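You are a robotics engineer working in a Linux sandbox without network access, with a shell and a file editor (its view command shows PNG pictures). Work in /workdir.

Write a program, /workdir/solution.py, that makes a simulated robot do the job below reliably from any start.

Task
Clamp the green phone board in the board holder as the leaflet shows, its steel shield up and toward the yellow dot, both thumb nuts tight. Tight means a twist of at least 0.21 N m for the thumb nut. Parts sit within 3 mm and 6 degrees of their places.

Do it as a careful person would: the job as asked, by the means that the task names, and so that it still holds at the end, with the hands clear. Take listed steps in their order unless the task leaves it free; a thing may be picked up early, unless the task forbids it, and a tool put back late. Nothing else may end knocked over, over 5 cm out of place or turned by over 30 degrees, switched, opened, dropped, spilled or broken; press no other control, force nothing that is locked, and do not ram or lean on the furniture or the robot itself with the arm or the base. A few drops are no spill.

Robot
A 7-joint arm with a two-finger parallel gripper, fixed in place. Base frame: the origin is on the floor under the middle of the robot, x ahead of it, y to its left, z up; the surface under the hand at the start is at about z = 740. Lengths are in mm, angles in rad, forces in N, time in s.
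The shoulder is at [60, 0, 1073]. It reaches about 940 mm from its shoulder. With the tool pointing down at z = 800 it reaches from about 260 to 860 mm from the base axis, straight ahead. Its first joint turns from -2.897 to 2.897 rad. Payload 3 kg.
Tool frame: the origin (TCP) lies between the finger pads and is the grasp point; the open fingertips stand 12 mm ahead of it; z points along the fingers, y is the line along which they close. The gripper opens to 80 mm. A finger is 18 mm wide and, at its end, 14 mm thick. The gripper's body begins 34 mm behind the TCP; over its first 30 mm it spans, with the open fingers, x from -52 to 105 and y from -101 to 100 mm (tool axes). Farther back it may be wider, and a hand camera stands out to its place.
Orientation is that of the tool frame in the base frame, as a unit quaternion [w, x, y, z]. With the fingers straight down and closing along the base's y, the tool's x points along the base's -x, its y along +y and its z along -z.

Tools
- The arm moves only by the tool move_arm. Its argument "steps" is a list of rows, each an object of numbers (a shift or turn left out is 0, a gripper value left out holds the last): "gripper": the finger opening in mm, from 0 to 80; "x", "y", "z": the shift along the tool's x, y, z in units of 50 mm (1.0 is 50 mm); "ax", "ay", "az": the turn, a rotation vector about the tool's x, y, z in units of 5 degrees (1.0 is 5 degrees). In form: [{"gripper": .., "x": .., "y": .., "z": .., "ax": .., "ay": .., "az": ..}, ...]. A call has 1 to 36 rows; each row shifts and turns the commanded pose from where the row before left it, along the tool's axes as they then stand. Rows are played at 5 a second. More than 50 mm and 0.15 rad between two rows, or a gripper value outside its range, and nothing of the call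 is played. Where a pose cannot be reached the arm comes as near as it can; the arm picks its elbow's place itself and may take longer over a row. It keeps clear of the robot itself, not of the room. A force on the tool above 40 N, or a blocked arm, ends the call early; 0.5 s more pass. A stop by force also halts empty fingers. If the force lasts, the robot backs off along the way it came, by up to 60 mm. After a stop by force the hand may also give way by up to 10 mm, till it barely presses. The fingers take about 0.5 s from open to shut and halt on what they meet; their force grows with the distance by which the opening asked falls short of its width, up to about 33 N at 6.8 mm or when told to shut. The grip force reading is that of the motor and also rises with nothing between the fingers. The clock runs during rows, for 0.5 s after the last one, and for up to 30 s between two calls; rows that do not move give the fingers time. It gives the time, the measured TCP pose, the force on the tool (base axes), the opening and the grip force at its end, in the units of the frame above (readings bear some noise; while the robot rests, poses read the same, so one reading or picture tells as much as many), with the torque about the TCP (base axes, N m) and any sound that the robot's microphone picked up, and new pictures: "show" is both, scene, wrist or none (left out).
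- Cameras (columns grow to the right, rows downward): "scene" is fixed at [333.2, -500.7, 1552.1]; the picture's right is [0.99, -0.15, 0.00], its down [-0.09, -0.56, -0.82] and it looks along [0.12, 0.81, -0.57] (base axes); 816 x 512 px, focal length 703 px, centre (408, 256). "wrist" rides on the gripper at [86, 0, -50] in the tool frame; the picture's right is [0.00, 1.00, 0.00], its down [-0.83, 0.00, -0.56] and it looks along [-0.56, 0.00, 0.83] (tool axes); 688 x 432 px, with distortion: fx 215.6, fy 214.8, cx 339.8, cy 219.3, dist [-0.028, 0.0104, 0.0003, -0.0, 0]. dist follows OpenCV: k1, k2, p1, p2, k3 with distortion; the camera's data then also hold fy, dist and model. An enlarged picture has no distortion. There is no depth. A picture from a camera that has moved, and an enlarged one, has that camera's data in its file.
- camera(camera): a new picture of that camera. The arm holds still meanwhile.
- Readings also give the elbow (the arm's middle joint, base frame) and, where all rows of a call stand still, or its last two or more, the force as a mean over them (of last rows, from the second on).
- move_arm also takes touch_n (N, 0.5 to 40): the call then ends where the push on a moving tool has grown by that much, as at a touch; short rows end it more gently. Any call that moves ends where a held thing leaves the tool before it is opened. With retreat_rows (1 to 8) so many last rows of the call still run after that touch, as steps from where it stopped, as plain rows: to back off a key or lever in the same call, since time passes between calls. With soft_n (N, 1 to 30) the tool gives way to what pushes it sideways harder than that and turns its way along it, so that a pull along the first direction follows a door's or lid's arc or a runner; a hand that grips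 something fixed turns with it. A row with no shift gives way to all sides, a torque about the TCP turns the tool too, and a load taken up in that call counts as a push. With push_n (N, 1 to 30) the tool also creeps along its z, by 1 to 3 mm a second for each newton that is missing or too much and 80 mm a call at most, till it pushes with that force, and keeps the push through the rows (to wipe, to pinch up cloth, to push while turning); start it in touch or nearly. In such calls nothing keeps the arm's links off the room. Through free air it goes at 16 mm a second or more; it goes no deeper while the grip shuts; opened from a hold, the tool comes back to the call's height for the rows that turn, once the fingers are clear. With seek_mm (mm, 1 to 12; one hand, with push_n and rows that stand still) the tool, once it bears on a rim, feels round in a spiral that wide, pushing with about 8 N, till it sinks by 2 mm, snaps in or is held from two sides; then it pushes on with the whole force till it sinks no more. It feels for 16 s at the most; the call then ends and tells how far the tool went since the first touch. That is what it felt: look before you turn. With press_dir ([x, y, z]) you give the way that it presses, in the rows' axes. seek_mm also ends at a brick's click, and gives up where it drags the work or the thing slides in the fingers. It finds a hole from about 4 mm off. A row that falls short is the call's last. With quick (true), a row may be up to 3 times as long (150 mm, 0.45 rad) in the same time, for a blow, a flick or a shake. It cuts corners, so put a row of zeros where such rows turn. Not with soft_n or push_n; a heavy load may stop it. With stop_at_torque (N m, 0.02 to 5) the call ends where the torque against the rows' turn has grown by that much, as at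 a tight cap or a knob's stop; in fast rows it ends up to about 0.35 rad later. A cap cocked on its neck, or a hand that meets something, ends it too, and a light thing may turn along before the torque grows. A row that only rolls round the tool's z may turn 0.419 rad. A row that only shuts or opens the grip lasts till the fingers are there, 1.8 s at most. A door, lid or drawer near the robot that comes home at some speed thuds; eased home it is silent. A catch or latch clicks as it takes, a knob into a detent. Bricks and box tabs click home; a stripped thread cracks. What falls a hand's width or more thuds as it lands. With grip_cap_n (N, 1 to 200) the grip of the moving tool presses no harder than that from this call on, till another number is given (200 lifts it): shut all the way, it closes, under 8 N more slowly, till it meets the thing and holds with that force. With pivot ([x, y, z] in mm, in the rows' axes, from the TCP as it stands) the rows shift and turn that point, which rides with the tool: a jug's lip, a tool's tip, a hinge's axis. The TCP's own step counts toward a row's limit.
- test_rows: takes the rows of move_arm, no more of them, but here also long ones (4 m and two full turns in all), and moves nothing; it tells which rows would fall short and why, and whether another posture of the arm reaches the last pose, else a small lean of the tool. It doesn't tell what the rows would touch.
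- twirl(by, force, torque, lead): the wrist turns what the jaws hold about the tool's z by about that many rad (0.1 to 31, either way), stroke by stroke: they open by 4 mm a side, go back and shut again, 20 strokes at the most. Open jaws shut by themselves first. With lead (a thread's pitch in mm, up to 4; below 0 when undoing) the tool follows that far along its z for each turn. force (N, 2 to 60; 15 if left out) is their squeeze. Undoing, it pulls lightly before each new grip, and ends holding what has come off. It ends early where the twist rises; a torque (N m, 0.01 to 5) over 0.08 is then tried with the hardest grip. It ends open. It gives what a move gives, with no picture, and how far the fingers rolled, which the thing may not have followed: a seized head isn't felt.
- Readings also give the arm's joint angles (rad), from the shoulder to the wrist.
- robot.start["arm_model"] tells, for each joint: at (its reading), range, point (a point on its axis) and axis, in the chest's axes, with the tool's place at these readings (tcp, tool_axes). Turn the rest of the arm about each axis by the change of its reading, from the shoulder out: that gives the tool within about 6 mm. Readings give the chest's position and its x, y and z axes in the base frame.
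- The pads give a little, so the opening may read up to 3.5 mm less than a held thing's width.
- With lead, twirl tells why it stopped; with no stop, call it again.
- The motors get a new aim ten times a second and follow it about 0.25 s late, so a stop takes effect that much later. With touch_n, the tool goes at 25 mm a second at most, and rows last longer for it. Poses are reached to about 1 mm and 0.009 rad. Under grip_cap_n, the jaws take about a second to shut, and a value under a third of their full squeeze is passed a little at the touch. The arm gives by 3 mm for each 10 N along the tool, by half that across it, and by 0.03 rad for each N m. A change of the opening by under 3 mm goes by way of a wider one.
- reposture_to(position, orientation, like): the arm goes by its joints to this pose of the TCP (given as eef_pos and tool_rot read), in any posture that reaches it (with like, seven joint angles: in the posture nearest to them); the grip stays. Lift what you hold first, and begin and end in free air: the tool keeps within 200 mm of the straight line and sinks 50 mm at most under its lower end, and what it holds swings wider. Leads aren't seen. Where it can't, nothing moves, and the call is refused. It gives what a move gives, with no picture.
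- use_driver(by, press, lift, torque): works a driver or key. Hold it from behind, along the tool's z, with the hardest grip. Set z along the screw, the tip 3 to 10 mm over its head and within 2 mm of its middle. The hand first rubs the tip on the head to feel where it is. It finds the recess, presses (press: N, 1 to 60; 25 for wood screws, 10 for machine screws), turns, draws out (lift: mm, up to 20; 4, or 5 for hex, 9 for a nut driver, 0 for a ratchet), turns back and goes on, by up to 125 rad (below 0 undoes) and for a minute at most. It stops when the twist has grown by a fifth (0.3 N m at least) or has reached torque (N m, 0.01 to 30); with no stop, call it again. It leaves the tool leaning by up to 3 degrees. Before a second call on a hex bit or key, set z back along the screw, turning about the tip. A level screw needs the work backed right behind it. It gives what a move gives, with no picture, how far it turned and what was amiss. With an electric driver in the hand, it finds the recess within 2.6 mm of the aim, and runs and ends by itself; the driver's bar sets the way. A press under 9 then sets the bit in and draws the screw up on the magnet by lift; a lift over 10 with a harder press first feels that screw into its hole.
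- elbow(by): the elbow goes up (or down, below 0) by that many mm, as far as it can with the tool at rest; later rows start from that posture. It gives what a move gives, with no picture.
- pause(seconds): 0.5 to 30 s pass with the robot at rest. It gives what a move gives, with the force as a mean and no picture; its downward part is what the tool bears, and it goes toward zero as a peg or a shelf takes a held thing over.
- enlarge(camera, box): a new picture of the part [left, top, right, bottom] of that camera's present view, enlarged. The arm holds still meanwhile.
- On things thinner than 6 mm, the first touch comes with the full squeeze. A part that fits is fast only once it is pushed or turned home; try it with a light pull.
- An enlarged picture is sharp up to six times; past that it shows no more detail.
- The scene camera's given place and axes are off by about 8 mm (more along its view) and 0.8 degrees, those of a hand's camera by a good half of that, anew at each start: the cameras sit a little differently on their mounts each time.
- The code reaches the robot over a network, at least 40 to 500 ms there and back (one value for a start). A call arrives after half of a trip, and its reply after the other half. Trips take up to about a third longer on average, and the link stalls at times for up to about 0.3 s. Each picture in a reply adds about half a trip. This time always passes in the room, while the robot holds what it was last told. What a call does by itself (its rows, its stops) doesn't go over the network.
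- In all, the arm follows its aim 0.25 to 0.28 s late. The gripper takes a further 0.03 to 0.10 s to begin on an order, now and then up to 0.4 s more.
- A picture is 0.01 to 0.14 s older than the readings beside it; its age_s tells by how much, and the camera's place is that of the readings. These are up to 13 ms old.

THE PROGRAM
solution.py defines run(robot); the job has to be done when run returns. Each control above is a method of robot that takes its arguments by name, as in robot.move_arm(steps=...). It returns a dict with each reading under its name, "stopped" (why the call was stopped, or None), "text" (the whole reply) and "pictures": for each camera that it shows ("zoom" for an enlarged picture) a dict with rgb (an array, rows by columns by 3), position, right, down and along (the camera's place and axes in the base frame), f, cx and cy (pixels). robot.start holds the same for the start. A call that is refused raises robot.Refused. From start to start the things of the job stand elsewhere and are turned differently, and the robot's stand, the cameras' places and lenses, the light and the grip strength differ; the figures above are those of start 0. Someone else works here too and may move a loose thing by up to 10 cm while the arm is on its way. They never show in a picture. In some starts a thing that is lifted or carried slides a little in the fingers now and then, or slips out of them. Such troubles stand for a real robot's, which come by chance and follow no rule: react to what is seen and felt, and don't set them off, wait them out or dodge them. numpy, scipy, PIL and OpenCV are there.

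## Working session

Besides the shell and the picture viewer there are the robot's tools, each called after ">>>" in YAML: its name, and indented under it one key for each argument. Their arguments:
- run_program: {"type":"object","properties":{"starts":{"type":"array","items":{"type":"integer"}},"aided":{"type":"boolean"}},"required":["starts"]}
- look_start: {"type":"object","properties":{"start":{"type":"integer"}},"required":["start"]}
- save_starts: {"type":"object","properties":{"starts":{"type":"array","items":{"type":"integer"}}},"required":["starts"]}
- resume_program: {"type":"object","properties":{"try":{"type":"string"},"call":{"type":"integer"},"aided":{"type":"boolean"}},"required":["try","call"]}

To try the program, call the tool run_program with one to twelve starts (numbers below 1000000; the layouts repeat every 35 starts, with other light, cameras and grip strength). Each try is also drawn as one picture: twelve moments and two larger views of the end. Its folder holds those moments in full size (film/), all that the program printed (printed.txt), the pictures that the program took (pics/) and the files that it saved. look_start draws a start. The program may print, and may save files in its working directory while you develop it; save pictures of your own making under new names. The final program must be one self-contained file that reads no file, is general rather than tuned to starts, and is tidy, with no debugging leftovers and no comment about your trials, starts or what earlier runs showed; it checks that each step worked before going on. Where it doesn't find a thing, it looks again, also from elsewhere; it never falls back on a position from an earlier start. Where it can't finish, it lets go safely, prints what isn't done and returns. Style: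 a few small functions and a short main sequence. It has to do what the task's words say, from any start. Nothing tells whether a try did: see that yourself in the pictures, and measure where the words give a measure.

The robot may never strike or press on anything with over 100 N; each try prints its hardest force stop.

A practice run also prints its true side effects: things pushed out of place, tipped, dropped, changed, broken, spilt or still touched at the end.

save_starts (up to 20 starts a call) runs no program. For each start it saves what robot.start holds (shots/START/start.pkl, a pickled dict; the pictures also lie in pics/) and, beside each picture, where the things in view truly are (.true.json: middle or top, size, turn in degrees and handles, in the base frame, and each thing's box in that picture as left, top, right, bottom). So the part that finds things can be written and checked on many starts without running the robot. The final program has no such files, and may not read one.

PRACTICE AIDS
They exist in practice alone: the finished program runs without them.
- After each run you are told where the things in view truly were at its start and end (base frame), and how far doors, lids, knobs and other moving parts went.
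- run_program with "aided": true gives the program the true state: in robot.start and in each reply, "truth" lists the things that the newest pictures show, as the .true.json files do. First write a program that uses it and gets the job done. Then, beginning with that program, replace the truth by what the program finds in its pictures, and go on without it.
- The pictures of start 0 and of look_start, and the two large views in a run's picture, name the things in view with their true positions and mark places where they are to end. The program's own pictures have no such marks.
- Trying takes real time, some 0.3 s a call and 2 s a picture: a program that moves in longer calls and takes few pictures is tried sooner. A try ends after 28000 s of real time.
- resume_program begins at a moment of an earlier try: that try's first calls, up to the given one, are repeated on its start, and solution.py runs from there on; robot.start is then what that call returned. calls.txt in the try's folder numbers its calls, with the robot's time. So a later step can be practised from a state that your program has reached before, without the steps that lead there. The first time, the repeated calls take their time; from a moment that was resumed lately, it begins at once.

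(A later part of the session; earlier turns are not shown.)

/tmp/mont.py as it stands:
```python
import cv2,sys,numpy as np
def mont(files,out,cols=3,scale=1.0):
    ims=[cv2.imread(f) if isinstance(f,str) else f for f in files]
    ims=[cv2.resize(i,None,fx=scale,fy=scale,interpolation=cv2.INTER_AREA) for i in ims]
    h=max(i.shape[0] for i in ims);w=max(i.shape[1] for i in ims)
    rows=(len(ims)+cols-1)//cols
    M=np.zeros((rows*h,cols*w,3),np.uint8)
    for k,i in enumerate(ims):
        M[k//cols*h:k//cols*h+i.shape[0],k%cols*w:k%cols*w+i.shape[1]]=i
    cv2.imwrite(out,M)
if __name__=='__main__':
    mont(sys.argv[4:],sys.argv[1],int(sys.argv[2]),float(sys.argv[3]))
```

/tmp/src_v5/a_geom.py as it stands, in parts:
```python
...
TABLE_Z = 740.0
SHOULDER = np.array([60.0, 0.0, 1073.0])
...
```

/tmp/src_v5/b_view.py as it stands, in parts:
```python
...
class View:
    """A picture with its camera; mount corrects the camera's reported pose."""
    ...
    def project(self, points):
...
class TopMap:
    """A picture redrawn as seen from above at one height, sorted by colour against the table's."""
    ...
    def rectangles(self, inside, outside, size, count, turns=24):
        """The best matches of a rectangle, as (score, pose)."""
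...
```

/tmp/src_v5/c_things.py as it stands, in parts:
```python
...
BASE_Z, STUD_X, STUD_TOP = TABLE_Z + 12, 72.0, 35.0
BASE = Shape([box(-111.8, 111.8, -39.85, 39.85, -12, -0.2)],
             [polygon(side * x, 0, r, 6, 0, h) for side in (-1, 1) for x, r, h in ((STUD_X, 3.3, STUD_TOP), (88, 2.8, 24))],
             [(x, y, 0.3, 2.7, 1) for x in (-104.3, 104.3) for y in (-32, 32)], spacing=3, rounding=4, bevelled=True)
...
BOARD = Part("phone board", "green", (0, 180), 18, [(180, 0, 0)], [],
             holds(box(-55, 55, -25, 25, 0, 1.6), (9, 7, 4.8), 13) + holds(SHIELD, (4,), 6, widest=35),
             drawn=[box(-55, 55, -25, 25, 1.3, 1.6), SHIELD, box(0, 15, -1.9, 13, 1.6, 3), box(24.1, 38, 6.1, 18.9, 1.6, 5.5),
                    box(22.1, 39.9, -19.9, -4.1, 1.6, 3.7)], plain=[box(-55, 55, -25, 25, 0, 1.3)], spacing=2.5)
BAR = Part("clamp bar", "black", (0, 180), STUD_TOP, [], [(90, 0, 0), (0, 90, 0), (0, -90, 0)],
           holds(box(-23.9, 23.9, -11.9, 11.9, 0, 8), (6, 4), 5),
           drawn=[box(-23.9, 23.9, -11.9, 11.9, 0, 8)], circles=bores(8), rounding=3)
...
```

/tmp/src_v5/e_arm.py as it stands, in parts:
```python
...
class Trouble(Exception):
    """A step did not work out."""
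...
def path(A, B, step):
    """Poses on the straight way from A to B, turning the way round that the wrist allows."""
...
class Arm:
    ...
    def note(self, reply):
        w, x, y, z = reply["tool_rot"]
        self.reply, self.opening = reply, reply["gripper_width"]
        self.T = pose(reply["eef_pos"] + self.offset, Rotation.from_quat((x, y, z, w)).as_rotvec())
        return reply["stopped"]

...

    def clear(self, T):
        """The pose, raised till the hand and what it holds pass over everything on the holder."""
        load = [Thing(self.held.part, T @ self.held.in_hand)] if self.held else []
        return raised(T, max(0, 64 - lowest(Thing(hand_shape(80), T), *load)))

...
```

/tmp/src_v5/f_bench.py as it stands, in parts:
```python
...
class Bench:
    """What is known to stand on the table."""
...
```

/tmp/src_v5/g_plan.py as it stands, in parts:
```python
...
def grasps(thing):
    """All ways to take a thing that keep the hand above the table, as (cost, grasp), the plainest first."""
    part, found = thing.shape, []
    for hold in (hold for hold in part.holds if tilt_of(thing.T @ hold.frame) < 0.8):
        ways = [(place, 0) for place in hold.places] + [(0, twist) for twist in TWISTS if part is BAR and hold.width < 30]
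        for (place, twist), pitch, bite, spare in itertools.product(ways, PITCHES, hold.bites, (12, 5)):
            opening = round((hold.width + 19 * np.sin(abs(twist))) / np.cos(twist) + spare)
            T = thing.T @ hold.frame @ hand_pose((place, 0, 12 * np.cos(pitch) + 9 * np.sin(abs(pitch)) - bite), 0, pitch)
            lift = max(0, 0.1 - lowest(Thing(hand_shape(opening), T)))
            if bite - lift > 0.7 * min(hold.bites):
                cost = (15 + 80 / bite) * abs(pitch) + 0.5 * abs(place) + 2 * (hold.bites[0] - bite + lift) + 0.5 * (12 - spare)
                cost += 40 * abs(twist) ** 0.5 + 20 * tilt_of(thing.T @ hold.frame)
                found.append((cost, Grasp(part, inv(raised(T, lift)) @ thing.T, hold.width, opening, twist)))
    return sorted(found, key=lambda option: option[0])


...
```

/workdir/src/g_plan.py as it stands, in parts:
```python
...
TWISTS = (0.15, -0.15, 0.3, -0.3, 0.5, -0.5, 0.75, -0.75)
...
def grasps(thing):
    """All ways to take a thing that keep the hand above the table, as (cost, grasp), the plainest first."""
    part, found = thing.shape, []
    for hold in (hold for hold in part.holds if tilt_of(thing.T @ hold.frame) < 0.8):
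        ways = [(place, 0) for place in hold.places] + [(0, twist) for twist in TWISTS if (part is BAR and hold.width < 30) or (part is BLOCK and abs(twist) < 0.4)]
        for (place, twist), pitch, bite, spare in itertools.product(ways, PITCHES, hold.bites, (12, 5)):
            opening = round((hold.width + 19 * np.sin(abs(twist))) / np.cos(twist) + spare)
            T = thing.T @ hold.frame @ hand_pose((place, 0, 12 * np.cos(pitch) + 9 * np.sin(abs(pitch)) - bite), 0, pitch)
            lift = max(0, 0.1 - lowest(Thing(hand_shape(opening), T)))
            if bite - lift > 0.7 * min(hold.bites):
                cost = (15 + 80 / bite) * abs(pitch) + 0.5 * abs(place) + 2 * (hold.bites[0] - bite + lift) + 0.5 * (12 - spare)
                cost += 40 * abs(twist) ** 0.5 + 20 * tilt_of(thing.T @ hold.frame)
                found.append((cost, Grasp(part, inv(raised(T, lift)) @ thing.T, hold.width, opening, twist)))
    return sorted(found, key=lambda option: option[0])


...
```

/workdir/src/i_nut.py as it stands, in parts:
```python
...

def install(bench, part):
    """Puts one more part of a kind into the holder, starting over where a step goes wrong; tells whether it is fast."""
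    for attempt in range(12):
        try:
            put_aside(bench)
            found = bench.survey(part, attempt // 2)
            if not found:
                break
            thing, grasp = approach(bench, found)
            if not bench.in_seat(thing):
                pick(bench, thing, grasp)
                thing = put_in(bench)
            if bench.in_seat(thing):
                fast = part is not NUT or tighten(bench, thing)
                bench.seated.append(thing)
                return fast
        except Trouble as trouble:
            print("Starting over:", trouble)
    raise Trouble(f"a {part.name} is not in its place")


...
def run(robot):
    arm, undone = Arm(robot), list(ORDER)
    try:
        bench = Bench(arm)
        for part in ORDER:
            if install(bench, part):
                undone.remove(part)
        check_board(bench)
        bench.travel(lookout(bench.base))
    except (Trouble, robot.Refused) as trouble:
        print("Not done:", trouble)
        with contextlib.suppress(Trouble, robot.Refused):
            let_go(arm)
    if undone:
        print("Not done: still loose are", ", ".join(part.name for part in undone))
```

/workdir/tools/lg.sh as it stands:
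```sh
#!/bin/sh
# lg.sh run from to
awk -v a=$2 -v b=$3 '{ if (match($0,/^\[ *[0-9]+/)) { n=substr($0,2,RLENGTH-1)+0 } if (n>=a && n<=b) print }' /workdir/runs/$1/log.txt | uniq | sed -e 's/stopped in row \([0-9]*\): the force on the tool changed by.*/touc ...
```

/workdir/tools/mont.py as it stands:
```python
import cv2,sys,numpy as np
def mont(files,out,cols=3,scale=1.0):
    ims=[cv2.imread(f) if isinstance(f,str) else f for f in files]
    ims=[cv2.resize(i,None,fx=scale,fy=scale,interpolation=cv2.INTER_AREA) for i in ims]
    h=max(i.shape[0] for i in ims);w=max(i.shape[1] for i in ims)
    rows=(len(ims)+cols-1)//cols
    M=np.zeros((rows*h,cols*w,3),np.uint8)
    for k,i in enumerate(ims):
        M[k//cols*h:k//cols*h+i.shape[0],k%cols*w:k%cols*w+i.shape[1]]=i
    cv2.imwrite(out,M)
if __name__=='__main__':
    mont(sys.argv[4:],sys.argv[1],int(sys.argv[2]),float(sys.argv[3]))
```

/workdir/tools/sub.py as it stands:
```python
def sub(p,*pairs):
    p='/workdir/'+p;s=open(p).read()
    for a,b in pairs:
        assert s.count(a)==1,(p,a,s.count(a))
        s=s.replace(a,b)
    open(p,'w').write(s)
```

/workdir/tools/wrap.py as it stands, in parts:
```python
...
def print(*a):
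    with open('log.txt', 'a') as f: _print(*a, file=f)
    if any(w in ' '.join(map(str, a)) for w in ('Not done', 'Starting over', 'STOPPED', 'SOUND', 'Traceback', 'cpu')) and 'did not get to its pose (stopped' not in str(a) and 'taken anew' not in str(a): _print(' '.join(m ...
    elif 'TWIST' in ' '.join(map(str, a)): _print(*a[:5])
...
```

```bash
cd /workdir; cp /tmp/src_v5/g_plan.py src/g_plan.py; python - <<'E'
exec(open('tools/sub.py').read())
sub('src/g_plan.py',
("""        ways = [(place, 0) for place in hold.places] + [(0, twist) for twist in TWISTS if part is BAR and hold.width < 30]
""","""        ways = [(place, 0) for place in hold.places]
        ways += [(0, twist) for twist in TWISTS if part is not BOARD and hold.places[-1] > 15 and abs(twist) * hold.width < 18]
"""))
sub('src/e_arm.py',
('''    def clear(self, T):
''','''    def raise_elbow(self):
        """With its elbow up, the arm has room to the robot's own body."""
        for _ in range(3):
            before = self.reply["elbow"][2]
            self.note(self.robot.elbow(by=40))
            if self.reply["elbow"][2] < before + 3:
                return

    def clear(self, T):
'''))
sub('src/i_nut.py',
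('''def install(bench, part):
''','''def set_up(arm):
    for _ in range(3):
        try:
            arm.raise_elbow()
            return Bench(arm)
        except Trouble as trouble:
            print("Starting over:", trouble)
    raise Trouble("the board holder has not been measured")


def install(bench, part):
'''),
("bench = Bench(arm)","bench = set_up(arm)"))
E
tools/build.sh dev
```

```text
1184 solution.py
```

>>> run_program:
  starts: [31,33,68,103]

```text
start 31: the program ran to its end; ended at 853 s after 320 calls; force stops 0; side effects: none; picture: runs/031_start31/film.png
truly, at the start (base frame, mm): jaw block middle [97.0, 669.0, 749.0], turned -39.0 degrees; clamp bar middle [93.0, 554.0, 744.0], turned -174.0 degrees; jaw block middle [413.0, 537.0, 749.0], turned -5.0 degrees; clamp bar middle [122.0, 372.0, 744.0], turned -25.0 degrees; green phone board middle [134.0, 479.0, 743.0], turned -20.0 degrees; thumb nut middle [491.0, 454.0, 747.0], turned -172.0 degrees; thumb nut middle [402.0, 424.0, 747.0], turned -42.0 degrees
truly, at the end (base frame, mm): jaw block middle [180.0, 590.0, 761.0], turned -180.0 degrees; clamp bar middle [180.0, 590.0, 770.0], turned -180.0 degrees; jaw block middle [320.0, 590.0, 761.0], turned 0.0 degrees; clamp bar middle [320.0, 590.0, 770.0], turned 0.0 degrees; green phone board middle [250.0, 590.0, 767.0], turned 0.0 degrees; thumb nut middle [178.0, 590.0, 780.0], turned -145.0 degrees; thumb nut middle [322.0, 590.0, 780.0], turned -12.0 degrees; board holder leaflet middle [270.0, 874.0, 873.0], turned 0.0 degrees
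[176  307.8]   STOPPED move_arm stopped in row 7: the held thing left the tool; the commanded pose is now the measured one
Starting over: the clamp bar did not come along
[258  599.7] TWIST 0.36 ff 27.0
[314  840.8] TWIST 0.347 ff 27.5
[320  852.7] cpu 72

start 33: the program ran to its end; ended at 770 s after 306 calls; force stops 0; side effects: none; picture: runs/031_start33/film.png
truly, at the start (base frame, mm): jaw block middle [493.0, 607.0, 749.0], turned 143.0 degrees; clamp bar middle [364.0, 484.0, 744.0], turned 143.0 degrees; jaw block middle [664.0, 618.0, 749.0], turned 163.0 degrees; clamp bar middle [684.0, 338.0, 744.0], turned 9.0 degrees; green phone board middle [494.0, 458.0, 750.0], turned -71.0 degrees; thumb nut middle [565.0, 700.0, 747.0], turned 118.0 degrees; thumb nut middle [405.0, 584.0, 747.0], turned -141.0 degrees
truly, at the end (base frame, mm): jaw block middle [679.0, 438.0, 761.0], turned -45.0 degrees; clamp bar middle [579.0, 537.0, 770.0], turned 135.0 degrees; jaw block middle [579.0, 537.0, 761.0], turned 135.0 degrees; clamp bar middle [679.0, 438.0, 770.0], turned -45.0 degrees; green phone board middle [629.0, 488.0, 767.0], turned -45.0 degrees; thumb nut middle [680.0, 437.0, 780.0], turned 137.0 degrees; thumb nut middle [579.0, 539.0, 780.0], turned -155.0 degrees; board holder leaflet middle [839.0, 686.0, 873.0], turned -39.0 degrees
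[240  521.2] TWIST 0.47 ff 42.9
[300  759.3] TWIST 0.447 ff 43.0
[306  770.0] cpu 47

start 68: the program ran to its end; ended at 756 s after 295 calls; force stops 0; side effects: none; picture: runs/031_start68/film.png
truly, at the start (base frame, mm): jaw block middle [493.0, 607.0, 749.0], turned 143.0 degrees; clamp bar middle [364.0, 484.0, 744.0], turned 143.0 degrees; jaw block middle [664.0, 618.0, 749.0], turned 163.0 degrees; clamp bar middle [684.0, 338.0, 744.0], turned 9.0 degrees; green phone board middle [494.0, 458.0, 750.0], turned -71.0 degrees; thumb nut middle [565.0, 700.0, 747.0], turned 118.0 degrees; thumb nut middle [405.0, 584.0, 747.0], turned -141.0 degrees
truly, at the end (base frame, mm): jaw block middle [679.0, 438.0, 761.0], turned -45.0 degrees; clamp bar middle [580.0, 537.0, 770.0], turned 135.0 degrees; jaw block middle [580.0, 537.0, 761.0], turned 135.0 degrees; clamp bar middle [679.0, 438.0, 770.0], turned -45.0 degrees; green phone board middle [630.0, 488.0, 767.0], turned -45.0 degrees; thumb nut middle [680.0, 437.0, 780.0], turned 144.0 degrees; thumb nut middle [579.0, 539.0, 780.0], turned 57.0 degrees; board holder leaflet middle [839.0, 686.0, 873.0], turned -39.0 degrees
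[226  502.5] TWIST 0.413 ff 43.4
[289  745.8] TWIST 0.393 ff 41.7
[295  756.5] cpu 49

start 103: the program ran to its end; ended at 739 s after 296 calls; force stops 0; side effects: none; picture: runs/031_start103/film.png
truly, at the start (base frame, mm): jaw block middle [492.0, 607.0, 749.0], turned 143.0 degrees; clamp bar middle [364.0, 484.0, 744.0], turned 143.0 degrees; jaw block middle [664.0, 618.0, 749.0], turned 163.0 degrees; clamp bar middle [684.0, 338.0, 744.0], turned 9.0 degrees; green phone board middle [494.0, 458.0, 750.0], turned -71.0 degrees; thumb nut middle [564.0, 700.0, 747.0], turned 118.0 degrees; thumb nut middle [404.0, 584.0, 747.0], turned -141.0 degrees
truly, at the end (base frame, mm): jaw block middle [679.0, 439.0, 761.0], turned -45.0 degrees; clamp bar middle [679.0, 439.0, 770.0], turned -45.0 degrees; jaw block middle [580.0, 538.0, 761.0], turned 135.0 degrees; clamp bar middle [580.0, 538.0, 770.0], turned 135.0 degrees; green phone board middle [629.0, 488.0, 767.0], turned -45.0 degrees; thumb nut middle [578.0, 539.0, 780.0], turned 23.0 degrees; thumb nut middle [680.0, 437.0, 780.0], turned -144.0 degrees; board holder leaflet middle [839.0, 686.0, 873.0], turned -39.0 degrees
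[232  499.2] TWIST 0.4 ff 29.4
[290  729.1] TWIST 0.407 ff 25.5
[296  738.9] cpu 48
```

```bash
cd /workdir; for s in 33 68 103; do echo == $s; tools/lg.sh 031_start$s 20 62 170 | grep -v -E "settle"; done; echo; grep -A14 "survey thumb" runs/031_start33/log.txt | head -24 | cut -c1-170
```

```text
== 33
[ 31 36.9] survey jaw block [('block', -182, -13, -12, -172), ('block', -69, 116, -12, -152), ('board', -75, -117, -5, -26, -7, 1), ('p bar', -186, -191, -12, -173), ('p 
[ 31 36.9] grasp jaw block 5.1 (([ -0 , 0 , 13.6, -0 , 0 , 180 ]), 70)
[ 31 36.9] grasp jaw block 38.4 (([ -0 , -0 , 16.35, -90 , -26.36, 180 ]), 70)
[ 33 51.8] inspect [ -67.39 116.41 -12 -152.3 0 0 ] moved [-0.96 0.59 -0 -0.01 0 -0 ] q=0.83/0.98
[ 33 51.8] grasp jaw block 38.4 (([ 0 , -0 , 16.35, -90 , -26.36, 180 ]), 70)
[ 39 60.5] feel 4 off [ 0.47 -1.36 0.82] F [0.9, 0.1, 0.1] [0.02, 0.0, 0.0] None
[ 42 65.4] feel 14 off [-0.3 1.3 0.6] F [0.0, 0.1, -1.6] [0.01, 0.02, 0.03] None
[ 43 65.4] hold [ 0.41 1.6 15.8 -90.68 -26.94 178.9 ] change [ 0.11 -1.78 0.26 0.99 -0.99 0.29] q=0.94/0.98 w 49.8
[ 45 68.7] hold [ 0.41 1.63 15.83 -90.62 -27.01 178.91] change [-0 -0.01 -0.03 -0.07 0.01 0.07] q=0.94/0.97 w 49.8
[ 50 76.7] feel 5 off [0.12 0.21 1.23] F [-0.3, 0.2, 0.7] [-0.04, 0.03, -0.04] touch 11
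[ 53 79.3] inspect [-69.78 0.21 -0.22 179.75 -0.21 0.63] moved [-0.29 0.04 0.05 -0.32 -0.2 0.67] q=0.95/0.90
[ 53 79.3] SEATED jaw block True [-69.78 0.21 -0.22 179.75 -0.21 0.63] q=0.95/0.90
== 68
[ 31 36.7] survey jaw block [('block', -181, -13, -12, -173), ('block', -68, 116, -12, -153), ('board', -75, -117, -5, -26, -8, 0), ('p bar', -185, -191, -12, -173), ('p 
[ 31 36.7] grasp jaw block 5.1 (([ -0 , 0 , 13.6, -0 , 0 , 180 ]), 70)
[ 31 36.7] grasp jaw block 38.4 (([ 0 , 0 , 16.35, -90 , -26.36, 180 ]), 70)
[ 33 52.2] inspect [ -67.11 116.56 -12 -152.5 -0 0 ] moved [-0.66 0.17 0 0.01 -0 0 ] q=0.84/0.97
[ 33 52.2] grasp jaw block 38.8 (([ -0 , -0 , 16.45, -90 , -28.65, 180 ]), 70)
[ 37 58.5] feel 4 off [-0.14 0.39 0.07] F [-0.9, 0.5, 0.3] [0.0, -0.04, 0.03] None
[ 39 61.6] feel 14 off [-0.1 -0.3 -0.7] F [-0.3, -0.4, -1.3] [0.01, -0.01, 0.02] None
[ 40 61.6] hold [ 0.49 2.44 15.9 -90.12 -28.59 179.84] change [-0.45 -2.64 0.64 0.46 -0.07 -0.32] q=0.91/0.97 w 49.7
[ 42 65.1] hold [ 0.48 2.45 15.91 -90.04 -28.49 179.77] change [ 0.02 -0.04 -0.01 -0.05 -0.06 -0.11] q=0.90/0.98 w 49.7
[ 47 72.9] feel 5 off [-0.19 0.84 3.99] F [0.2, -0.1, -0.5] [-0.01, -0.04, 0.01] touch 10
[ 48 73.9] feel 8 off [0.08 0.35 1.69] F [1.0, 2.1, 2.6] [-0.03, 0.05, -0.08] None
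[ 52 77.9] inspect [-69.82 0.14 0.37 179.61 -0.13 0.39] moved [-0.41 0.09 0.18 -0.03 -0.08 0.37] q=0.89/0.84
[ 52 77.9] SEATED jaw block True [-69.82 0.14 0.37 179.61 -0.13 0.39] q=0.89/0.84
[ 62 87.3] survey jaw block [('block', -181, -13, -12, -173), ('board', -75, -117, -5, -26, -8, 1), ('p bar', -185, -190, -12, -173), ('p bar', 145, -67, -12, 54), ('b nu
[ 62 87.3] grasp jaw block 5.1 (([ -0 , 0 , 13.6, -0 , 0 , 180 ]), 70)
== 103
[ 31 37.2] survey jaw block [('block', -181, -13, -12, -172), ('block', -68, 116, -12, -152), ('board', -74, -117, -5, -26, -8, 1), ('p bar', -185, -190, -12, -173), ('p 
[ 31 37.2] grasp jaw block 5.1 (([ 0 , -0 , 13.6, 0 , 0 , 180 ]), 70)
[ 31 37.2] grasp jaw block 38.8 (([ -0 , -0 , 16.45, -90 , -28.65, 180 ]), 70)
[ 33 52.6] inspect [ -67.95 116.14 -12 -152.34 -0 0 ] moved [ 0.43 0.07 0 0.13 -0 0 ] q=0.84/0.98
[ 33 52.6] grasp jaw block 38.4 (([ 0 , 0 , 16.35, -90 , -26.36, 180 ]), 70)
[ 37 58.9] feel 4 off [ 0.01 -0.23 -0.59] F [-0.1, 0.5, 1.1] [-0.02, -0.02, 0.02] None
[ 39 62.3] feel 14 off [0.2 0.5 0.3] F [0.1, 1.2, -1.3] [0.03, -0.04, 0.01] None
[ 40 62.3] hold [ 0.33 1.88 14.86 -89.09 -27.06 179.47] change [-0.21 -1.35 0.88 -0.79 -0.46 0.85] q=0.90/0.98 w 49.8
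[ 42 65.7] hold [ 0.34 1.92 14.92 -88.92 -27.07 179.23] change [ 0.04 -0.04 -0.06 -0.06 -0.21 0.01] q=0.93/0.98 w 49.8
[ 46 71.2] feel 5 off [-0.15 0.54 25.05] F [-0.1, -1.3, -1.2] [-0.05, -0.01, -0.05] touch 6
[ 47 72.2] feel 8 off [-0.03 0.84 24.95] F [-0.5, -1.4, 0.0] [-0.03, 0.03, 0.01] touch 2
[ 48 74.2] feel 11 off [0.14 0.05 2.15] F [-1.3, 1.2, 3.7] [0.02, 0.16, -0.03] None
[ 52 78.0] inspect [ -69.64 -0.24 -0.19 -179.77 -0.23 0.61] moved [-0.05 0.03 -0.84 -0.03 -0.32 0.59] q=0.88/0.83
[ 52 78.0] SEATED jaw block True [ -69.64 -0.24 -0.19 -179.77 -0.23 0.61] q=0.88/0.83
[ 62 87.6] survey jaw block [('block', -181, -13, -12, -172), ('board', -74, -117, -5, -26, -8, 1), ('p bar', -185, -191, -12, -173), ('p bar', 145, -67, -12, 54), ('b nu
[ 62 87.6] grasp jaw block 5.1 (([ -0 , 0 , 13.6, -0 , 0 , 180 ]), 70)

[180  263.8] survey thumb nut [('b nut', -196, 104, -12, 56), ('b nut', -227, -91, -12, 69)] stand [  -0.53 -149.61  -12.   -179.94]
[180  263.8]  grasp thumb nut 13.2 (array([ -3.  ,  -5.2 ,  16.63,  60.  , -24.06, 180.  ]), 39)
[180  263.8]  grasp thumb nut 0.5 (array([  -0.,    0.,   14., -120.,    0., -180.]), 39)
[180  263.8]  grasp thumb nut 13.2 (array([ -3.  ,  -5.2 ,  16.63,  60.  , -24.06, 180.  ]), 39)
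[182  276.1]  inspect [-195.7   104.46  -12.     57.78    0.      0.  ] moved [ 0.47 -0.62  0.    1.96  0.    0.  ] q=0.84/0.98
[182  276.1]  grasp thumb nut 14.9 (array([ -0.  ,  -0.  ,  16.75,  30.  , -26.36, 180.  ]), 39)
[184  279.6]  inspect [-195.67  104.5   -12.     57.75   -0.      0.  ] moved [ 0.04 -0.01  0.   -0.03 -0.   -0.  ] q=0.87/0.99
[184  279.6]  grasp thumb nut 14.9 (array([ -0.  ,  -0.  ,  16.75,  30.  , -26.36, 180.  ]), 39)
[189  286.4]   settle off [-0.32 -0.46  0.15] [ 0.   -0.34 -0.03]
[190  288.2]   feel 4 off [ 0.48  0.84 -0.15] F [-0.5, 0.0, 0.5] [-0.04, -0.02, 0.0] None
[193  292.6]   feel 14 off [-0.8 -1.   0.7] F [-0.1, 0.4, -0.9] [0.01, 0.0, 0.01] None
[194  292.6]  hold [  -0.16   -0.06   15.96   31.29  -26.87 -179.86] change [ 0.6  -1.54  0.14 -1.31  0.4  -0.28] q=0.78/0.97 w 25.8
[197  308.0]  hold [  -0.37   -0.16   15.71   31.01  -26.35 -179.31] change [ 0.41  0.06  0.26  0.04 -0.69 -0.15] q=0.79/0.97 w 25.8
[201  313.0]   settle off [-0.62  0.39 -1.05] [-0.11  0.19 -0.19]
[202  314.1]   feel 5 off [-0.72 -0.11 15.55] F [0.3, -0.2, -0.2] [-0.01, -0.02, -0.01] stopped in row 3: the force on the tool changed by as much as was asked; the comma
--
[248  531.8] survey thumb nut [('b nut', -227, -91, -12, 42)] stand [  -0.53 -149.61  -12.   -179.94]
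[248  531.8]  grasp thumb nut 0.5 (array([ -0.,  -0.,  14., -60.,   0., 180.]), 39)
[248  531.8]  grasp thumb nut 0.5 (array([ -0.,  -0.,  14., -60.,   0., 180.]), 39)
[250  540.0]  inspect [-226.89  -90.78  -12.     39.51   -0.     -0.  ] moved [ 0.52 -0.11  0.   -2.11 -0.   -0.  ] q=0.83/0.97
[250  540.0]  grasp thumb nut 0.4 (array([  0.,  -0.,  14., -60.,   0., 180.]), 39)
[254  545.3]   settle off [-0.29  0.43  0.16] [0.   0.   0.12]
[255  547.1]   feel 4 off [-0.99 -0.47 -0.54] F [-0.3, -0.8, 0.8] [-0.01, -0.01, 0.02] None
[258  551.5]   feel 14 off [ 0.   0.9 -1.3] F [-0.5, -0.4, -0.3] [0.01, -0.01, 0.02] None
```

```bash
cd /workdir; grep -l "blocked" runs/*/log.txt runs/*/printed.txt | head; df -h /workdir | tail -1; du -sh runs shots
```

```text
runs/027_start31/printed.txt
runs/029_start31/printed.txt
/dev/vda        252G  8.2G   73G  11% /
6.6G	runs
121M	shots
```

>>> save_starts:
  starts: [200,201,202,203,204,205,206,207,208,209,210,211,212,213,214,215,216,217,218,219]

```text
shots/200: start.pkl, pics/000_scene.true.json, pics/000_wrist.true.json
shots/201: start.pkl, pics/000_scene.true.json, pics/000_wrist.true.json
shots/202: start.pkl, pics/000_scene.true.json, pics/000_wrist.true.json
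shots/203: start.pkl, pics/000_scene.true.json, pics/000_wrist.true.json
shots/204: start.pkl, pics/000_scene.true.json, pics/000_wrist.true.json
shots/205: start.pkl, pics/000_scene.true.json, pics/000_wrist.true.json
shots/206: start.pkl, pics/000_scene.true.json, pics/000_wrist.true.json
shots/207: start.pkl, pics/000_scene.true.json, pics/000_wrist.true.json
shots/208: start.pkl, pics/000_scene.true.json, pics/000_wrist.true.json
shots/209: start.pkl, pics/000_scene.true.json, pics/000_wrist.true.json
shots/210: start.pkl, pics/000_scene.true.json, pics/000_wrist.true.json
shots/211: start.pkl, pics/000_scene.true.json, pics/000_wrist.true.json
shots/212: start.pkl, pics/000_scene.true.json, pics/000_wrist.true.json
shots/213: start.pkl, pics/000_scene.true.json, pics/000_wrist.true.json
shots/214: start.pkl, pics/000_scene.true.json, pics/000_wrist.true.json
shots/215: start.pkl, pics/000_scene.true.json, pics/000_wrist.true.json
shots/216: start.pkl, pics/000_scene.true.json, pics/000_wrist.true.json
shots/217: start.pkl, pics/000_scene.true.json, pics/000_wrist.true.json
shots/218: start.pkl, pics/000_scene.true.json, pics/000_wrist.true.json
shots/219: start.pkl, pics/000_scene.true.json, pics/000_wrist.true.json
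```

>>> save_starts:
  starts: [220,221,222,223,224,225,226,227,228,229,230,231,232,233,234,235,236,237,238,239]

```text
shots/220: start.pkl, pics/000_scene.true.json, pics/000_wrist.true.json
shots/221: start.pkl, pics/000_scene.true.json, pics/000_wrist.true.json
shots/222: start.pkl, pics/000_scene.true.json, pics/000_wrist.true.json
shots/223: start.pkl, pics/000_scene.true.json, pics/000_wrist.true.json
shots/224: start.pkl, pics/000_scene.true.json, pics/000_wrist.true.json
shots/225: start.pkl, pics/000_scene.true.json, pics/000_wrist.true.json
shots/226: start.pkl, pics/000_scene.true.json, pics/000_wrist.true.json
shots/227: start.pkl, pics/000_scene.true.json, pics/000_wrist.true.json
shots/228: start.pkl, pics/000_scene.true.json, pics/000_wrist.true.json
shots/229: start.pkl, pics/000_scene.true.json, pics/000_wrist.true.json
shots/230: start.pkl, pics/000_scene.true.json, pics/000_wrist.true.json
shots/231: start.pkl, pics/000_scene.true.json, pics/000_wrist.true.json
shots/232: start.pkl, pics/000_scene.true.json, pics/000_wrist.true.json
shots/233: start.pkl, pics/000_scene.true.json, pics/000_wrist.true.json
shots/234: start.pkl, pics/000_scene.true.json, pics/000_wrist.true.json
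shots/235: start.pkl, pics/000_scene.true.json, pics/000_wrist.true.json
shots/236: start.pkl, pics/000_scene.true.json, pics/000_wrist.true.json
shots/237: start.pkl, pics/000_scene.true.json, pics/000_wrist.true.json
shots/238: start.pkl, pics/000_scene.true.json, pics/000_wrist.true.json
shots/239: start.pkl, pics/000_scene.true.json, pics/000_wrist.true.json
```

>>> save_starts:
  starts: [240,241,242,243,244,245,246,247,248,249,250,251,252,253,254,255,256,257,258,259]

```text
shots/240: start.pkl, pics/000_scene.true.json, pics/000_wrist.true.json
shots/241: start.pkl, pics/000_scene.true.json, pics/000_wrist.true.json
shots/242: start.pkl, pics/000_scene.true.json, pics/000_wrist.true.json
shots/243: start.pkl, pics/000_scene.true.json, pics/000_wrist.true.json
shots/244: start.pkl, pics/000_scene.true.json, pics/000_wrist.true.json
shots/245: start.pkl, pics/000_scene.true.json, pics/000_wrist.true.json
shots/246: start.pkl, pics/000_scene.true.json, pics/000_wrist.true.json
shots/247: start.pkl, pics/000_scene.true.json, pics/000_wrist.true.json
shots/248: start.pkl, pics/000_scene.true.json, pics/000_wrist.true.json
shots/249: start.pkl, pics/000_scene.true.json, pics/000_wrist.true.json
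shots/250: start.pkl, pics/000_scene.true.json, pics/000_wrist.true.json
shots/251: start.pkl, pics/000_scene.true.json, pics/000_wrist.true.json
shots/252: start.pkl, pics/000_scene.true.json, pics/000_wrist.true.json
shots/253: start.pkl, pics/000_scene.true.json, pics/000_wrist.true.json
shots/254: start.pkl, pics/000_scene.true.json, pics/000_wrist.true.json
shots/255: start.pkl, pics/000_scene.true.json, pics/000_wrist.true.json
shots/256: start.pkl, pics/000_scene.true.json, pics/000_wrist.true.json
shots/257: start.pkl, pics/000_scene.true.json, pics/000_wrist.true.json
shots/258: start.pkl, pics/000_scene.true.json, pics/000_wrist.true.json
shots/259: start.pkl, pics/000_scene.true.json, pics/000_wrist.true.json
```

>>> save_starts:
  starts: [260,261,262,263,264,265,266,267,268,269,270,271,272,273,274,275,276,277,278,279]

```text
shots/260: start.pkl, pics/000_scene.true.json, pics/000_wrist.true.json
shots/261: start.pkl, pics/000_scene.true.json, pics/000_wrist.true.json
shots/262: start.pkl, pics/000_scene.true.json, pics/000_wrist.true.json
shots/263: start.pkl, pics/000_scene.true.json, pics/000_wrist.true.json
shots/264: start.pkl, pics/000_scene.true.json, pics/000_wrist.true.json
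shots/265: start.pkl, pics/000_scene.true.json, pics/000_wrist.true.json
shots/266: start.pkl, pics/000_scene.true.json, pics/000_wrist.true.json
shots/267: start.pkl, pics/000_scene.true.json, pics/000_wrist.true.json
shots/268: start.pkl, pics/000_scene.true.json, pics/000_wrist.true.json
shots/269: start.pkl, pics/000_scene.true.json, pics/000_wrist.true.json
shots/270: start.pkl, pics/000_scene.true.json, pics/000_wrist.true.json
shots/271: start.pkl, pics/000_scene.true.json, pics/000_wrist.true.json
shots/272: start.pkl, pics/000_scene.true.json, pics/000_wrist.true.json
shots/273: start.pkl, pics/000_scene.true.json, pics/000_wrist.true.json
shots/274: start.pkl, pics/000_scene.true.json, pics/000_wrist.true.json
shots/275: start.pkl, pics/000_scene.true.json, pics/000_wrist.true.json
shots/276: start.pkl, pics/000_scene.true.json, pics/000_wrist.true.json
shots/277: start.pkl, pics/000_scene.true.json, pics/000_wrist.true.json
shots/278: start.pkl, pics/000_scene.true.json, pics/000_wrist.true.json
shots/279: start.pkl, pics/000_scene.true.json, pics/000_wrist.true.json
```

>>> save_starts:
  starts: [280,281,282,283,284,285,286,287,288,289,290,291,292,293,294,295,296,297,298,299]

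```text
shots/280: start.pkl, pics/000_scene.true.json, pics/000_wrist.true.json
shots/281: start.pkl, pics/000_scene.true.json, pics/000_wrist.true.json
shots/282: start.pkl, pics/000_scene.true.json, pics/000_wrist.true.json
shots/283: start.pkl, pics/000_scene.true.json, pics/000_wrist.true.json
shots/284: start.pkl, pics/000_scene.true.json, pics/000_wrist.true.json
shots/285: start.pkl, pics/000_scene.true.json, pics/000_wrist.true.json
shots/286: start.pkl, pics/000_scene.true.json, pics/000_wrist.true.json
shots/287: start.pkl, pics/000_scene.true.json, pics/000_wrist.true.json
shots/288: start.pkl, pics/000_scene.true.json, pics/000_wrist.true.json
shots/289: start.pkl, pics/000_scene.true.json, pics/000_wrist.true.json
shots/290: start.pkl, pics/000_scene.true.json, pics/000_wrist.true.json
shots/291: start.pkl, pics/000_scene.true.json, pics/000_wrist.true.json
shots/292: start.pkl, pics/000_scene.true.json, pics/000_wrist.true.json
shots/293: start.pkl, pics/000_scene.true.json, pics/000_wrist.true.json
shots/294: start.pkl, pics/000_scene.true.json, pics/000_wrist.true.json
shots/295: start.pkl, pics/000_scene.true.json, pics/000_wrist.true.json
shots/296: start.pkl, pics/000_scene.true.json, pics/000_wrist.true.json
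shots/297: start.pkl, pics/000_scene.true.json, pics/000_wrist.true.json
shots/298: start.pkl, pics/000_scene.true.json, pics/000_wrist.true.json
shots/299: start.pkl, pics/000_scene.true.json, pics/000_wrist.true.json
```

>>> save_starts:
  starts: [300,301,302,303,304,305,306,307,308,309,310,311,312,313,314,315,316,317,318,319]

```text
shots/300: start.pkl, pics/000_scene.true.json, pics/000_wrist.true.json
shots/301: start.pkl, pics/000_scene.true.json, pics/000_wrist.true.json
shots/302: start.pkl, pics/000_scene.true.json, pics/000_wrist.true.json
shots/303: start.pkl, pics/000_scene.true.json, pics/000_wrist.true.json
shots/304: start.pkl, pics/000_scene.true.json, pics/000_wrist.true.json
shots/305: start.pkl, pics/000_scene.true.json, pics/000_wrist.true.json
shots/306: start.pkl, pics/000_scene.true.json, pics/000_wrist.true.json
shots/307: start.pkl, pics/000_scene.true.json, pics/000_wrist.true.json
shots/308: start.pkl, pics/000_scene.true.json, pics/000_wrist.true.json
shots/309: start.pkl, pics/000_scene.true.json, pics/000_wrist.true.json
shots/310: start.pkl, pics/000_scene.true.json, pics/000_wrist.true.json
shots/311: start.pkl, pics/000_scene.true.json, pics/000_wrist.true.json
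shots/312: start.pkl, pics/000_scene.true.json, pics/000_wrist.true.json
shots/313: start.pkl, pics/000_scene.true.json, pics/000_wrist.true.json
shots/314: start.pkl, pics/000_scene.true.json, pics/000_wrist.true.json
shots/315: start.pkl, pics/000_scene.true.json, pics/000_wrist.true.json
shots/316: start.pkl, pics/000_scene.true.json, pics/000_wrist.true.json
shots/317: start.pkl, pics/000_scene.true.json, pics/000_wrist.true.json
shots/318: start.pkl, pics/000_scene.true.json, pics/000_wrist.true.json
shots/319: start.pkl, pics/000_scene.true.json, pics/000_wrist.true.json
```

>>> save_starts:
  starts: [320,321,322,323,324,325,326,327,328,329,330,331,332,333,334,335,336,337,338,339]

```text
shots/320: start.pkl, pics/000_scene.true.json, pics/000_wrist.true.json
shots/321: start.pkl, pics/000_scene.true.json, pics/000_wrist.true.json
shots/322: start.pkl, pics/000_scene.true.json, pics/000_wrist.true.json
shots/323: start.pkl, pics/000_scene.true.json, pics/000_wrist.true.json
shots/324: start.pkl, pics/000_scene.true.json, pics/000_wrist.true.json
shots/325: start.pkl, pics/000_scene.true.json, pics/000_wrist.true.json
shots/326: start.pkl, pics/000_scene.true.json, pics/000_wrist.true.json
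shots/327: start.pkl, pics/000_scene.true.json, pics/000_wrist.true.json
shots/328: start.pkl, pics/000_scene.true.json, pics/000_wrist.true.json
shots/329: start.pkl, pics/000_scene.true.json, pics/000_wrist.true.json
shots/330: start.pkl, pics/000_scene.true.json, pics/000_wrist.true.json
shots/331: start.pkl, pics/000_scene.true.json, pics/000_wrist.true.json
shots/332: start.pkl, pics/000_scene.true.json, pics/000_wrist.true.json
shots/333: start.pkl, pics/000_scene.true.json, pics/000_wrist.true.json
shots/334: start.pkl, pics/000_scene.true.json, pics/000_wrist.true.json
shots/335: start.pkl, pics/000_scene.true.json, pics/000_wrist.true.json
shots/336: start.pkl, pics/000_scene.true.json, pics/000_wrist.true.json
shots/337: start.pkl, pics/000_scene.true.json, pics/000_wrist.true.json
shots/338: start.pkl, pics/000_scene.true.json, pics/000_wrist.true.json
shots/339: start.pkl, pics/000_scene.true.json, pics/000_wrist.true.json
```

>>> save_starts:
  starts: [340,341,342,343,344,345,346,347,348,349,350,351,352,353,354,355,356,357,358,359]

```text
shots/340: start.pkl, pics/000_scene.true.json, pics/000_wrist.true.json
shots/341: start.pkl, pics/000_scene.true.json, pics/000_wrist.true.json
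shots/342: start.pkl, pics/000_scene.true.json, pics/000_wrist.true.json
shots/343: start.pkl, pics/000_scene.true.json, pics/000_wrist.true.json
shots/344: start.pkl, pics/000_scene.true.json, pics/000_wrist.true.json
shots/345: start.pkl, pics/000_scene.true.json, pics/000_wrist.true.json
shots/346: start.pkl, pics/000_scene.true.json, pics/000_wrist.true.json
shots/347: start.pkl, pics/000_scene.true.json, pics/000_wrist.true.json
shots/348: start.pkl, pics/000_scene.true.json, pics/000_wrist.true.json
shots/349: start.pkl, pics/000_scene.true.json, pics/000_wrist.true.json
shots/350: start.pkl, pics/000_scene.true.json, pics/000_wrist.true.json
shots/351: start.pkl, pics/000_scene.true.json, pics/000_wrist.true.json
shots/352: start.pkl, pics/000_scene.true.json, pics/000_wrist.true.json
shots/353: start.pkl, pics/000_scene.true.json, pics/000_wrist.true.json
shots/354: start.pkl, pics/000_scene.true.json, pics/000_wrist.true.json
shots/355: start.pkl, pics/000_scene.true.json, pics/000_wrist.true.json
shots/356: start.pkl, pics/000_scene.true.json, pics/000_wrist.true.json
shots/357: start.pkl, pics/000_scene.true.json, pics/000_wrist.true.json
shots/358: start.pkl, pics/000_scene.true.json, pics/000_wrist.true.json
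shots/359: start.pkl, pics/000_scene.true.json, pics/000_wrist.true.json
```

```bash
cd /workdir; export OMP_NUM_THREADS=1 OPENBLAS_NUM_THREADS=1; cat > tools/screen.py <<'E'
exec(open('/workdir/tools/dbg.py').read())
from multiprocessing import Pool
import re
def one(s):
    st=pickle.load(open(f'/workdir/shots/{s}/start.pkl','rb'))
    top=TopMap(View(st['pictures']['scene']),SHOULDER,950,BASE_Z,4)
    c=top.rectangles(top.masks['grey'],top.masks['table'],BASE.size[:2],3,36)
    w=st['pictures']['wrist'];v=View(w)
    B=c[0][1]
    tw=TopMap(v,B[:3,3],250,TABLE_Z+10,2)
    px=v.project(tw.points[tw.masks['table']>0]).astype(int)
    rgb=w['rgb'].astype(float)
    if len(px)>300:
        col=np.median(rgb[px[:,1],px[:,0]],0)
        g=rgb[...,1];res=g-cv2.blur(g,(5,5));noise=1.48*np.median(abs(res[px[:,1],px[:,0]]))
    else: col=np.full(3,np.nan);noise=np.nan
    g=rgb[...,1].astype(np.float32);a=np.hypot(cv2.Sobel(g,-1,1,0),cv2.Sobel(g,-1,0,1));g2=cv2.GaussianBlur(g,(0,0),1.5);b=np.hypot(cv2.Sobel(g2,-1,1,0),cv2.Sobel(g2,-1,0,1))
    sharp=np.percentile(a,99.5)/np.percentile(b,99.5)
    return dict(s=s,pos=st['eef_pos'],q=st['joint angles'],el=st['elbow'],c=[(x,*T[:2,3]) for x,T in c],col=col,noise=noise,sharp=sharp,f=w['f'],dist=w['dist'][0],rot=st['tool_rot'])
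if __name__=='__main__':
    S=sorted(int(os.path.basename(p)) for p in glob.glob('/workdir/shots/*'))
    with Pool(2) as P:R=P.map(one,S)
    pickle.dump(R,open('/tmp/screen.pkl','wb'))
E
time python tools/screen.py; python - <<'E'
import pickle,numpy as np
np.set_printoptions(precision=2,suppress=True,linewidth=200)
R=pickle.load(open('/tmp/screen.pkl','rb'))
ref={k:np.median([r['c'][0][1:] for r in R if r['s']%35==k],0) for k in range(35)}
for r in R:
    d=[np.hypot(*(np.array(c[1:])-ref[r['s']%35])) for c in r['c']]
    if d[0]>60 or r['c'][0][0]<0.5: print('cand',r['s'],np.round(d),np.round([c[0] for c in r['c']],2))
def top(name,f,n=6):
    o=sorted([r for r in R if np.isfinite(f(r))],key=f);print(name,'low',[(r['s'],round(float(f(r)),2)) for r in o[:n]],'high',[(r['s'],round(float(f(r)),2)) for r in o[-n:]])
top('score',lambda r:r['c'][0][0]);top('j3',lambda r:r['q'][2]);top('elbowx',lambda r:r['el'][0]);top('x',lambda r:r['pos'][0]);top('y',lambda r:r['pos'][1]);top('z',lambda r:r['pos'][2]);top('j7',lambda r:r['q'][6])
top('r',lambda r:np.hypot(r['pos'][0]-60,r['pos'][1]))
top('light',lambda r:r['col'][1]);top('r/g',lambda r:np.log(r['col'][0]/r['col'][1]));top('b/g',lambda r:np.log(r['col'][2]/r['col'][1]));top('noise',lambda r:r['noise']/r['col'][1]*100);top('sharp',lambda r:r['sharp']);top('f',lambda r:r['f']);top('dist',lambda r:r['dist']*10)
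print({tuple(np.round(np.abs(r['rot']),1)) for r in R})
E
```

```text
cand 246 [223. 141. 132.] [0.07 0.06 0.06]
cand 318 [289. 386. 382.] [0.09 0.07 0.07]
cand 353 [301. 218. 249.] [0.09 0.09 0.08]
score low [(246, 0.07), (353, 0.09), (318, 0.09), (298, 0.66), (228, 0.7), (18, 0.71)] high [(295, 0.98), (225, 0.98), (101, 0.99), (206, 0.99), (15, 0.99), (31, 0.99)]
j3 low [(4, -0.5), (275, -0.49), (310, -0.29), (353, -0.24), (27, -0.19), (6, -0.11)] high [(311, 0.79), (203, 0.8), (28, 0.9), (287, 1.08), (31, 1.17), (289, 1.22)]
elbowx low [(6, -92.5), (258, -78.7), (335, -61.8), (31, -59.2), (228, -58.5), (310, -55.1)] high [(301, 100.5), (320, 101.5), (294, 103.8), (219, 105.6), (236, 106.7), (331, 109.9)]
x low [(206, -145.8), (15, -119.5), (339, -112.1), (238, -105.3), (311, -87.7), (66, -81.5)] high [(29, 529.4), (331, 534.6), (309, 537.5), (4, 538.6), (353, 550.3), (279, 550.4)]
y low [(275, -141.5), (4, -103.3), (353, -91.9), (318, -60.3), (27, -50.6), (344, -50.5)] high [(341, 534.5), (346, 537.2), (24, 537.7), (340, 538.2), (243, 551.8), (302, 557.8)]
z low [(331, 997.0), (355, 997.4), (277, 997.7), (5, 998.8), (286, 1000.0), (312, 1000.2)] high [(17, 1102.9), (212, 1103.4), (230, 1103.5), (272, 1103.5), (0, 1103.6), (258, 1103.7)]
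j7 low [(275, -0.2), (318, -0.15), (353, -0.15), (4, -0.14), (344, -0.11), (244, -0.08)] high [(66, 1.75), (311, 1.75), (339, 1.82), (15, 1.87), (238, 1.93), (206, 1.93)]
r low [(6, 318.3), (310, 327.75), (258, 330.19), (228, 336.5), (211, 346.73), (335, 351.79)] high [(341, 535.21), (346, 537.21), (340, 538.23), (24, 540.67), (243, 553.21), (302, 559.6)]
light low [(251, 58.0), (343, 80.0), (310, 81.0), (326, 85.0), (227, 89.0), (266, 89.0)] high [(4, 154.0), (223, 154.0), (216, 160.0), (356, 167.0), (0, 173.0), (31, 174.0)]
r/g low [(316, -0.24), (292, -0.21), (242, -0.21), (68, -0.21), (324, -0.2), (251, -0.19)] high [(305, -0.05), (287, -0.05), (232, -0.04), (336, -0.03), (257, -0.03), (272, -0.03)]
b/g low [(251, -0.28), (353, -0.19), (243, -0.19), (264, -0.18), (208, -0.18), (7, -0.17)] high [(327, -0.02), (358, -0.02), (240, -0.02), (31, -0.01), (292, -0.01), (316, 0.02)]
noise low [(4, 0.73), (217, 0.74), (245, 0.75), (267, 0.76), (265, 0.77), (221, 0.8)] high [(33, 1.48), (319, 1.51), (302, 1.53), (242, 1.57), (316, 11.62), (251, 16.23)]
sharp low [(273, 1.46), (24, 1.5), (13, 1.51), (349, 1.53), (318, 1.53), (309, 1.55)] high [(212, 2.22), (336, 2.26), (328, 2.27), (303, 2.33), (333, 2.34), (23, 2.37)]
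f low [(0, 215.6), (1, 215.6), (2, 215.6), (3, 215.6), (4, 215.6), (5, 215.6)] high [(354, 215.6), (355, 215.6), (356, 215.6), (357, 215.6), (358, 215.6), (359, 215.6)]
dist low [(0, -0.28), (1, -0.28), (2, -0.28), (3, -0.28), (4, -0.28), (5, -0.28)] high [(354, -0.28), (355, -0.28), (356, -0.28), (357, -0.28), (358, -0.28), (359, -0.28)]
{(np.float64(0.0), np.float64(0.0), np.float64(1.0), np.float64(0.0))}
real	1m39.552s
user	3m5.826s
sys	0m5.252s
```

```bash
cd /workdir; python - <<'E'
import cv2,numpy as np
ims=[]
for s,c in ((246,'scene'),(318,'scene'),(353,'scene'),(251,'wrist')):
    im=cv2.resize(cv2.imread(f'shots/{s}/pics/000_{c}.png'),(680,427));cv2.putText(im,f'{s} {c}',(5,20),0,.7,(0,255,255),2);ims.append(im)
cv2.imwrite('/tmp/m.png',np.vstack([np.hstack(ims[:2]),np.hstack(ims[2:])]))
E
```

```text
(no output)
```

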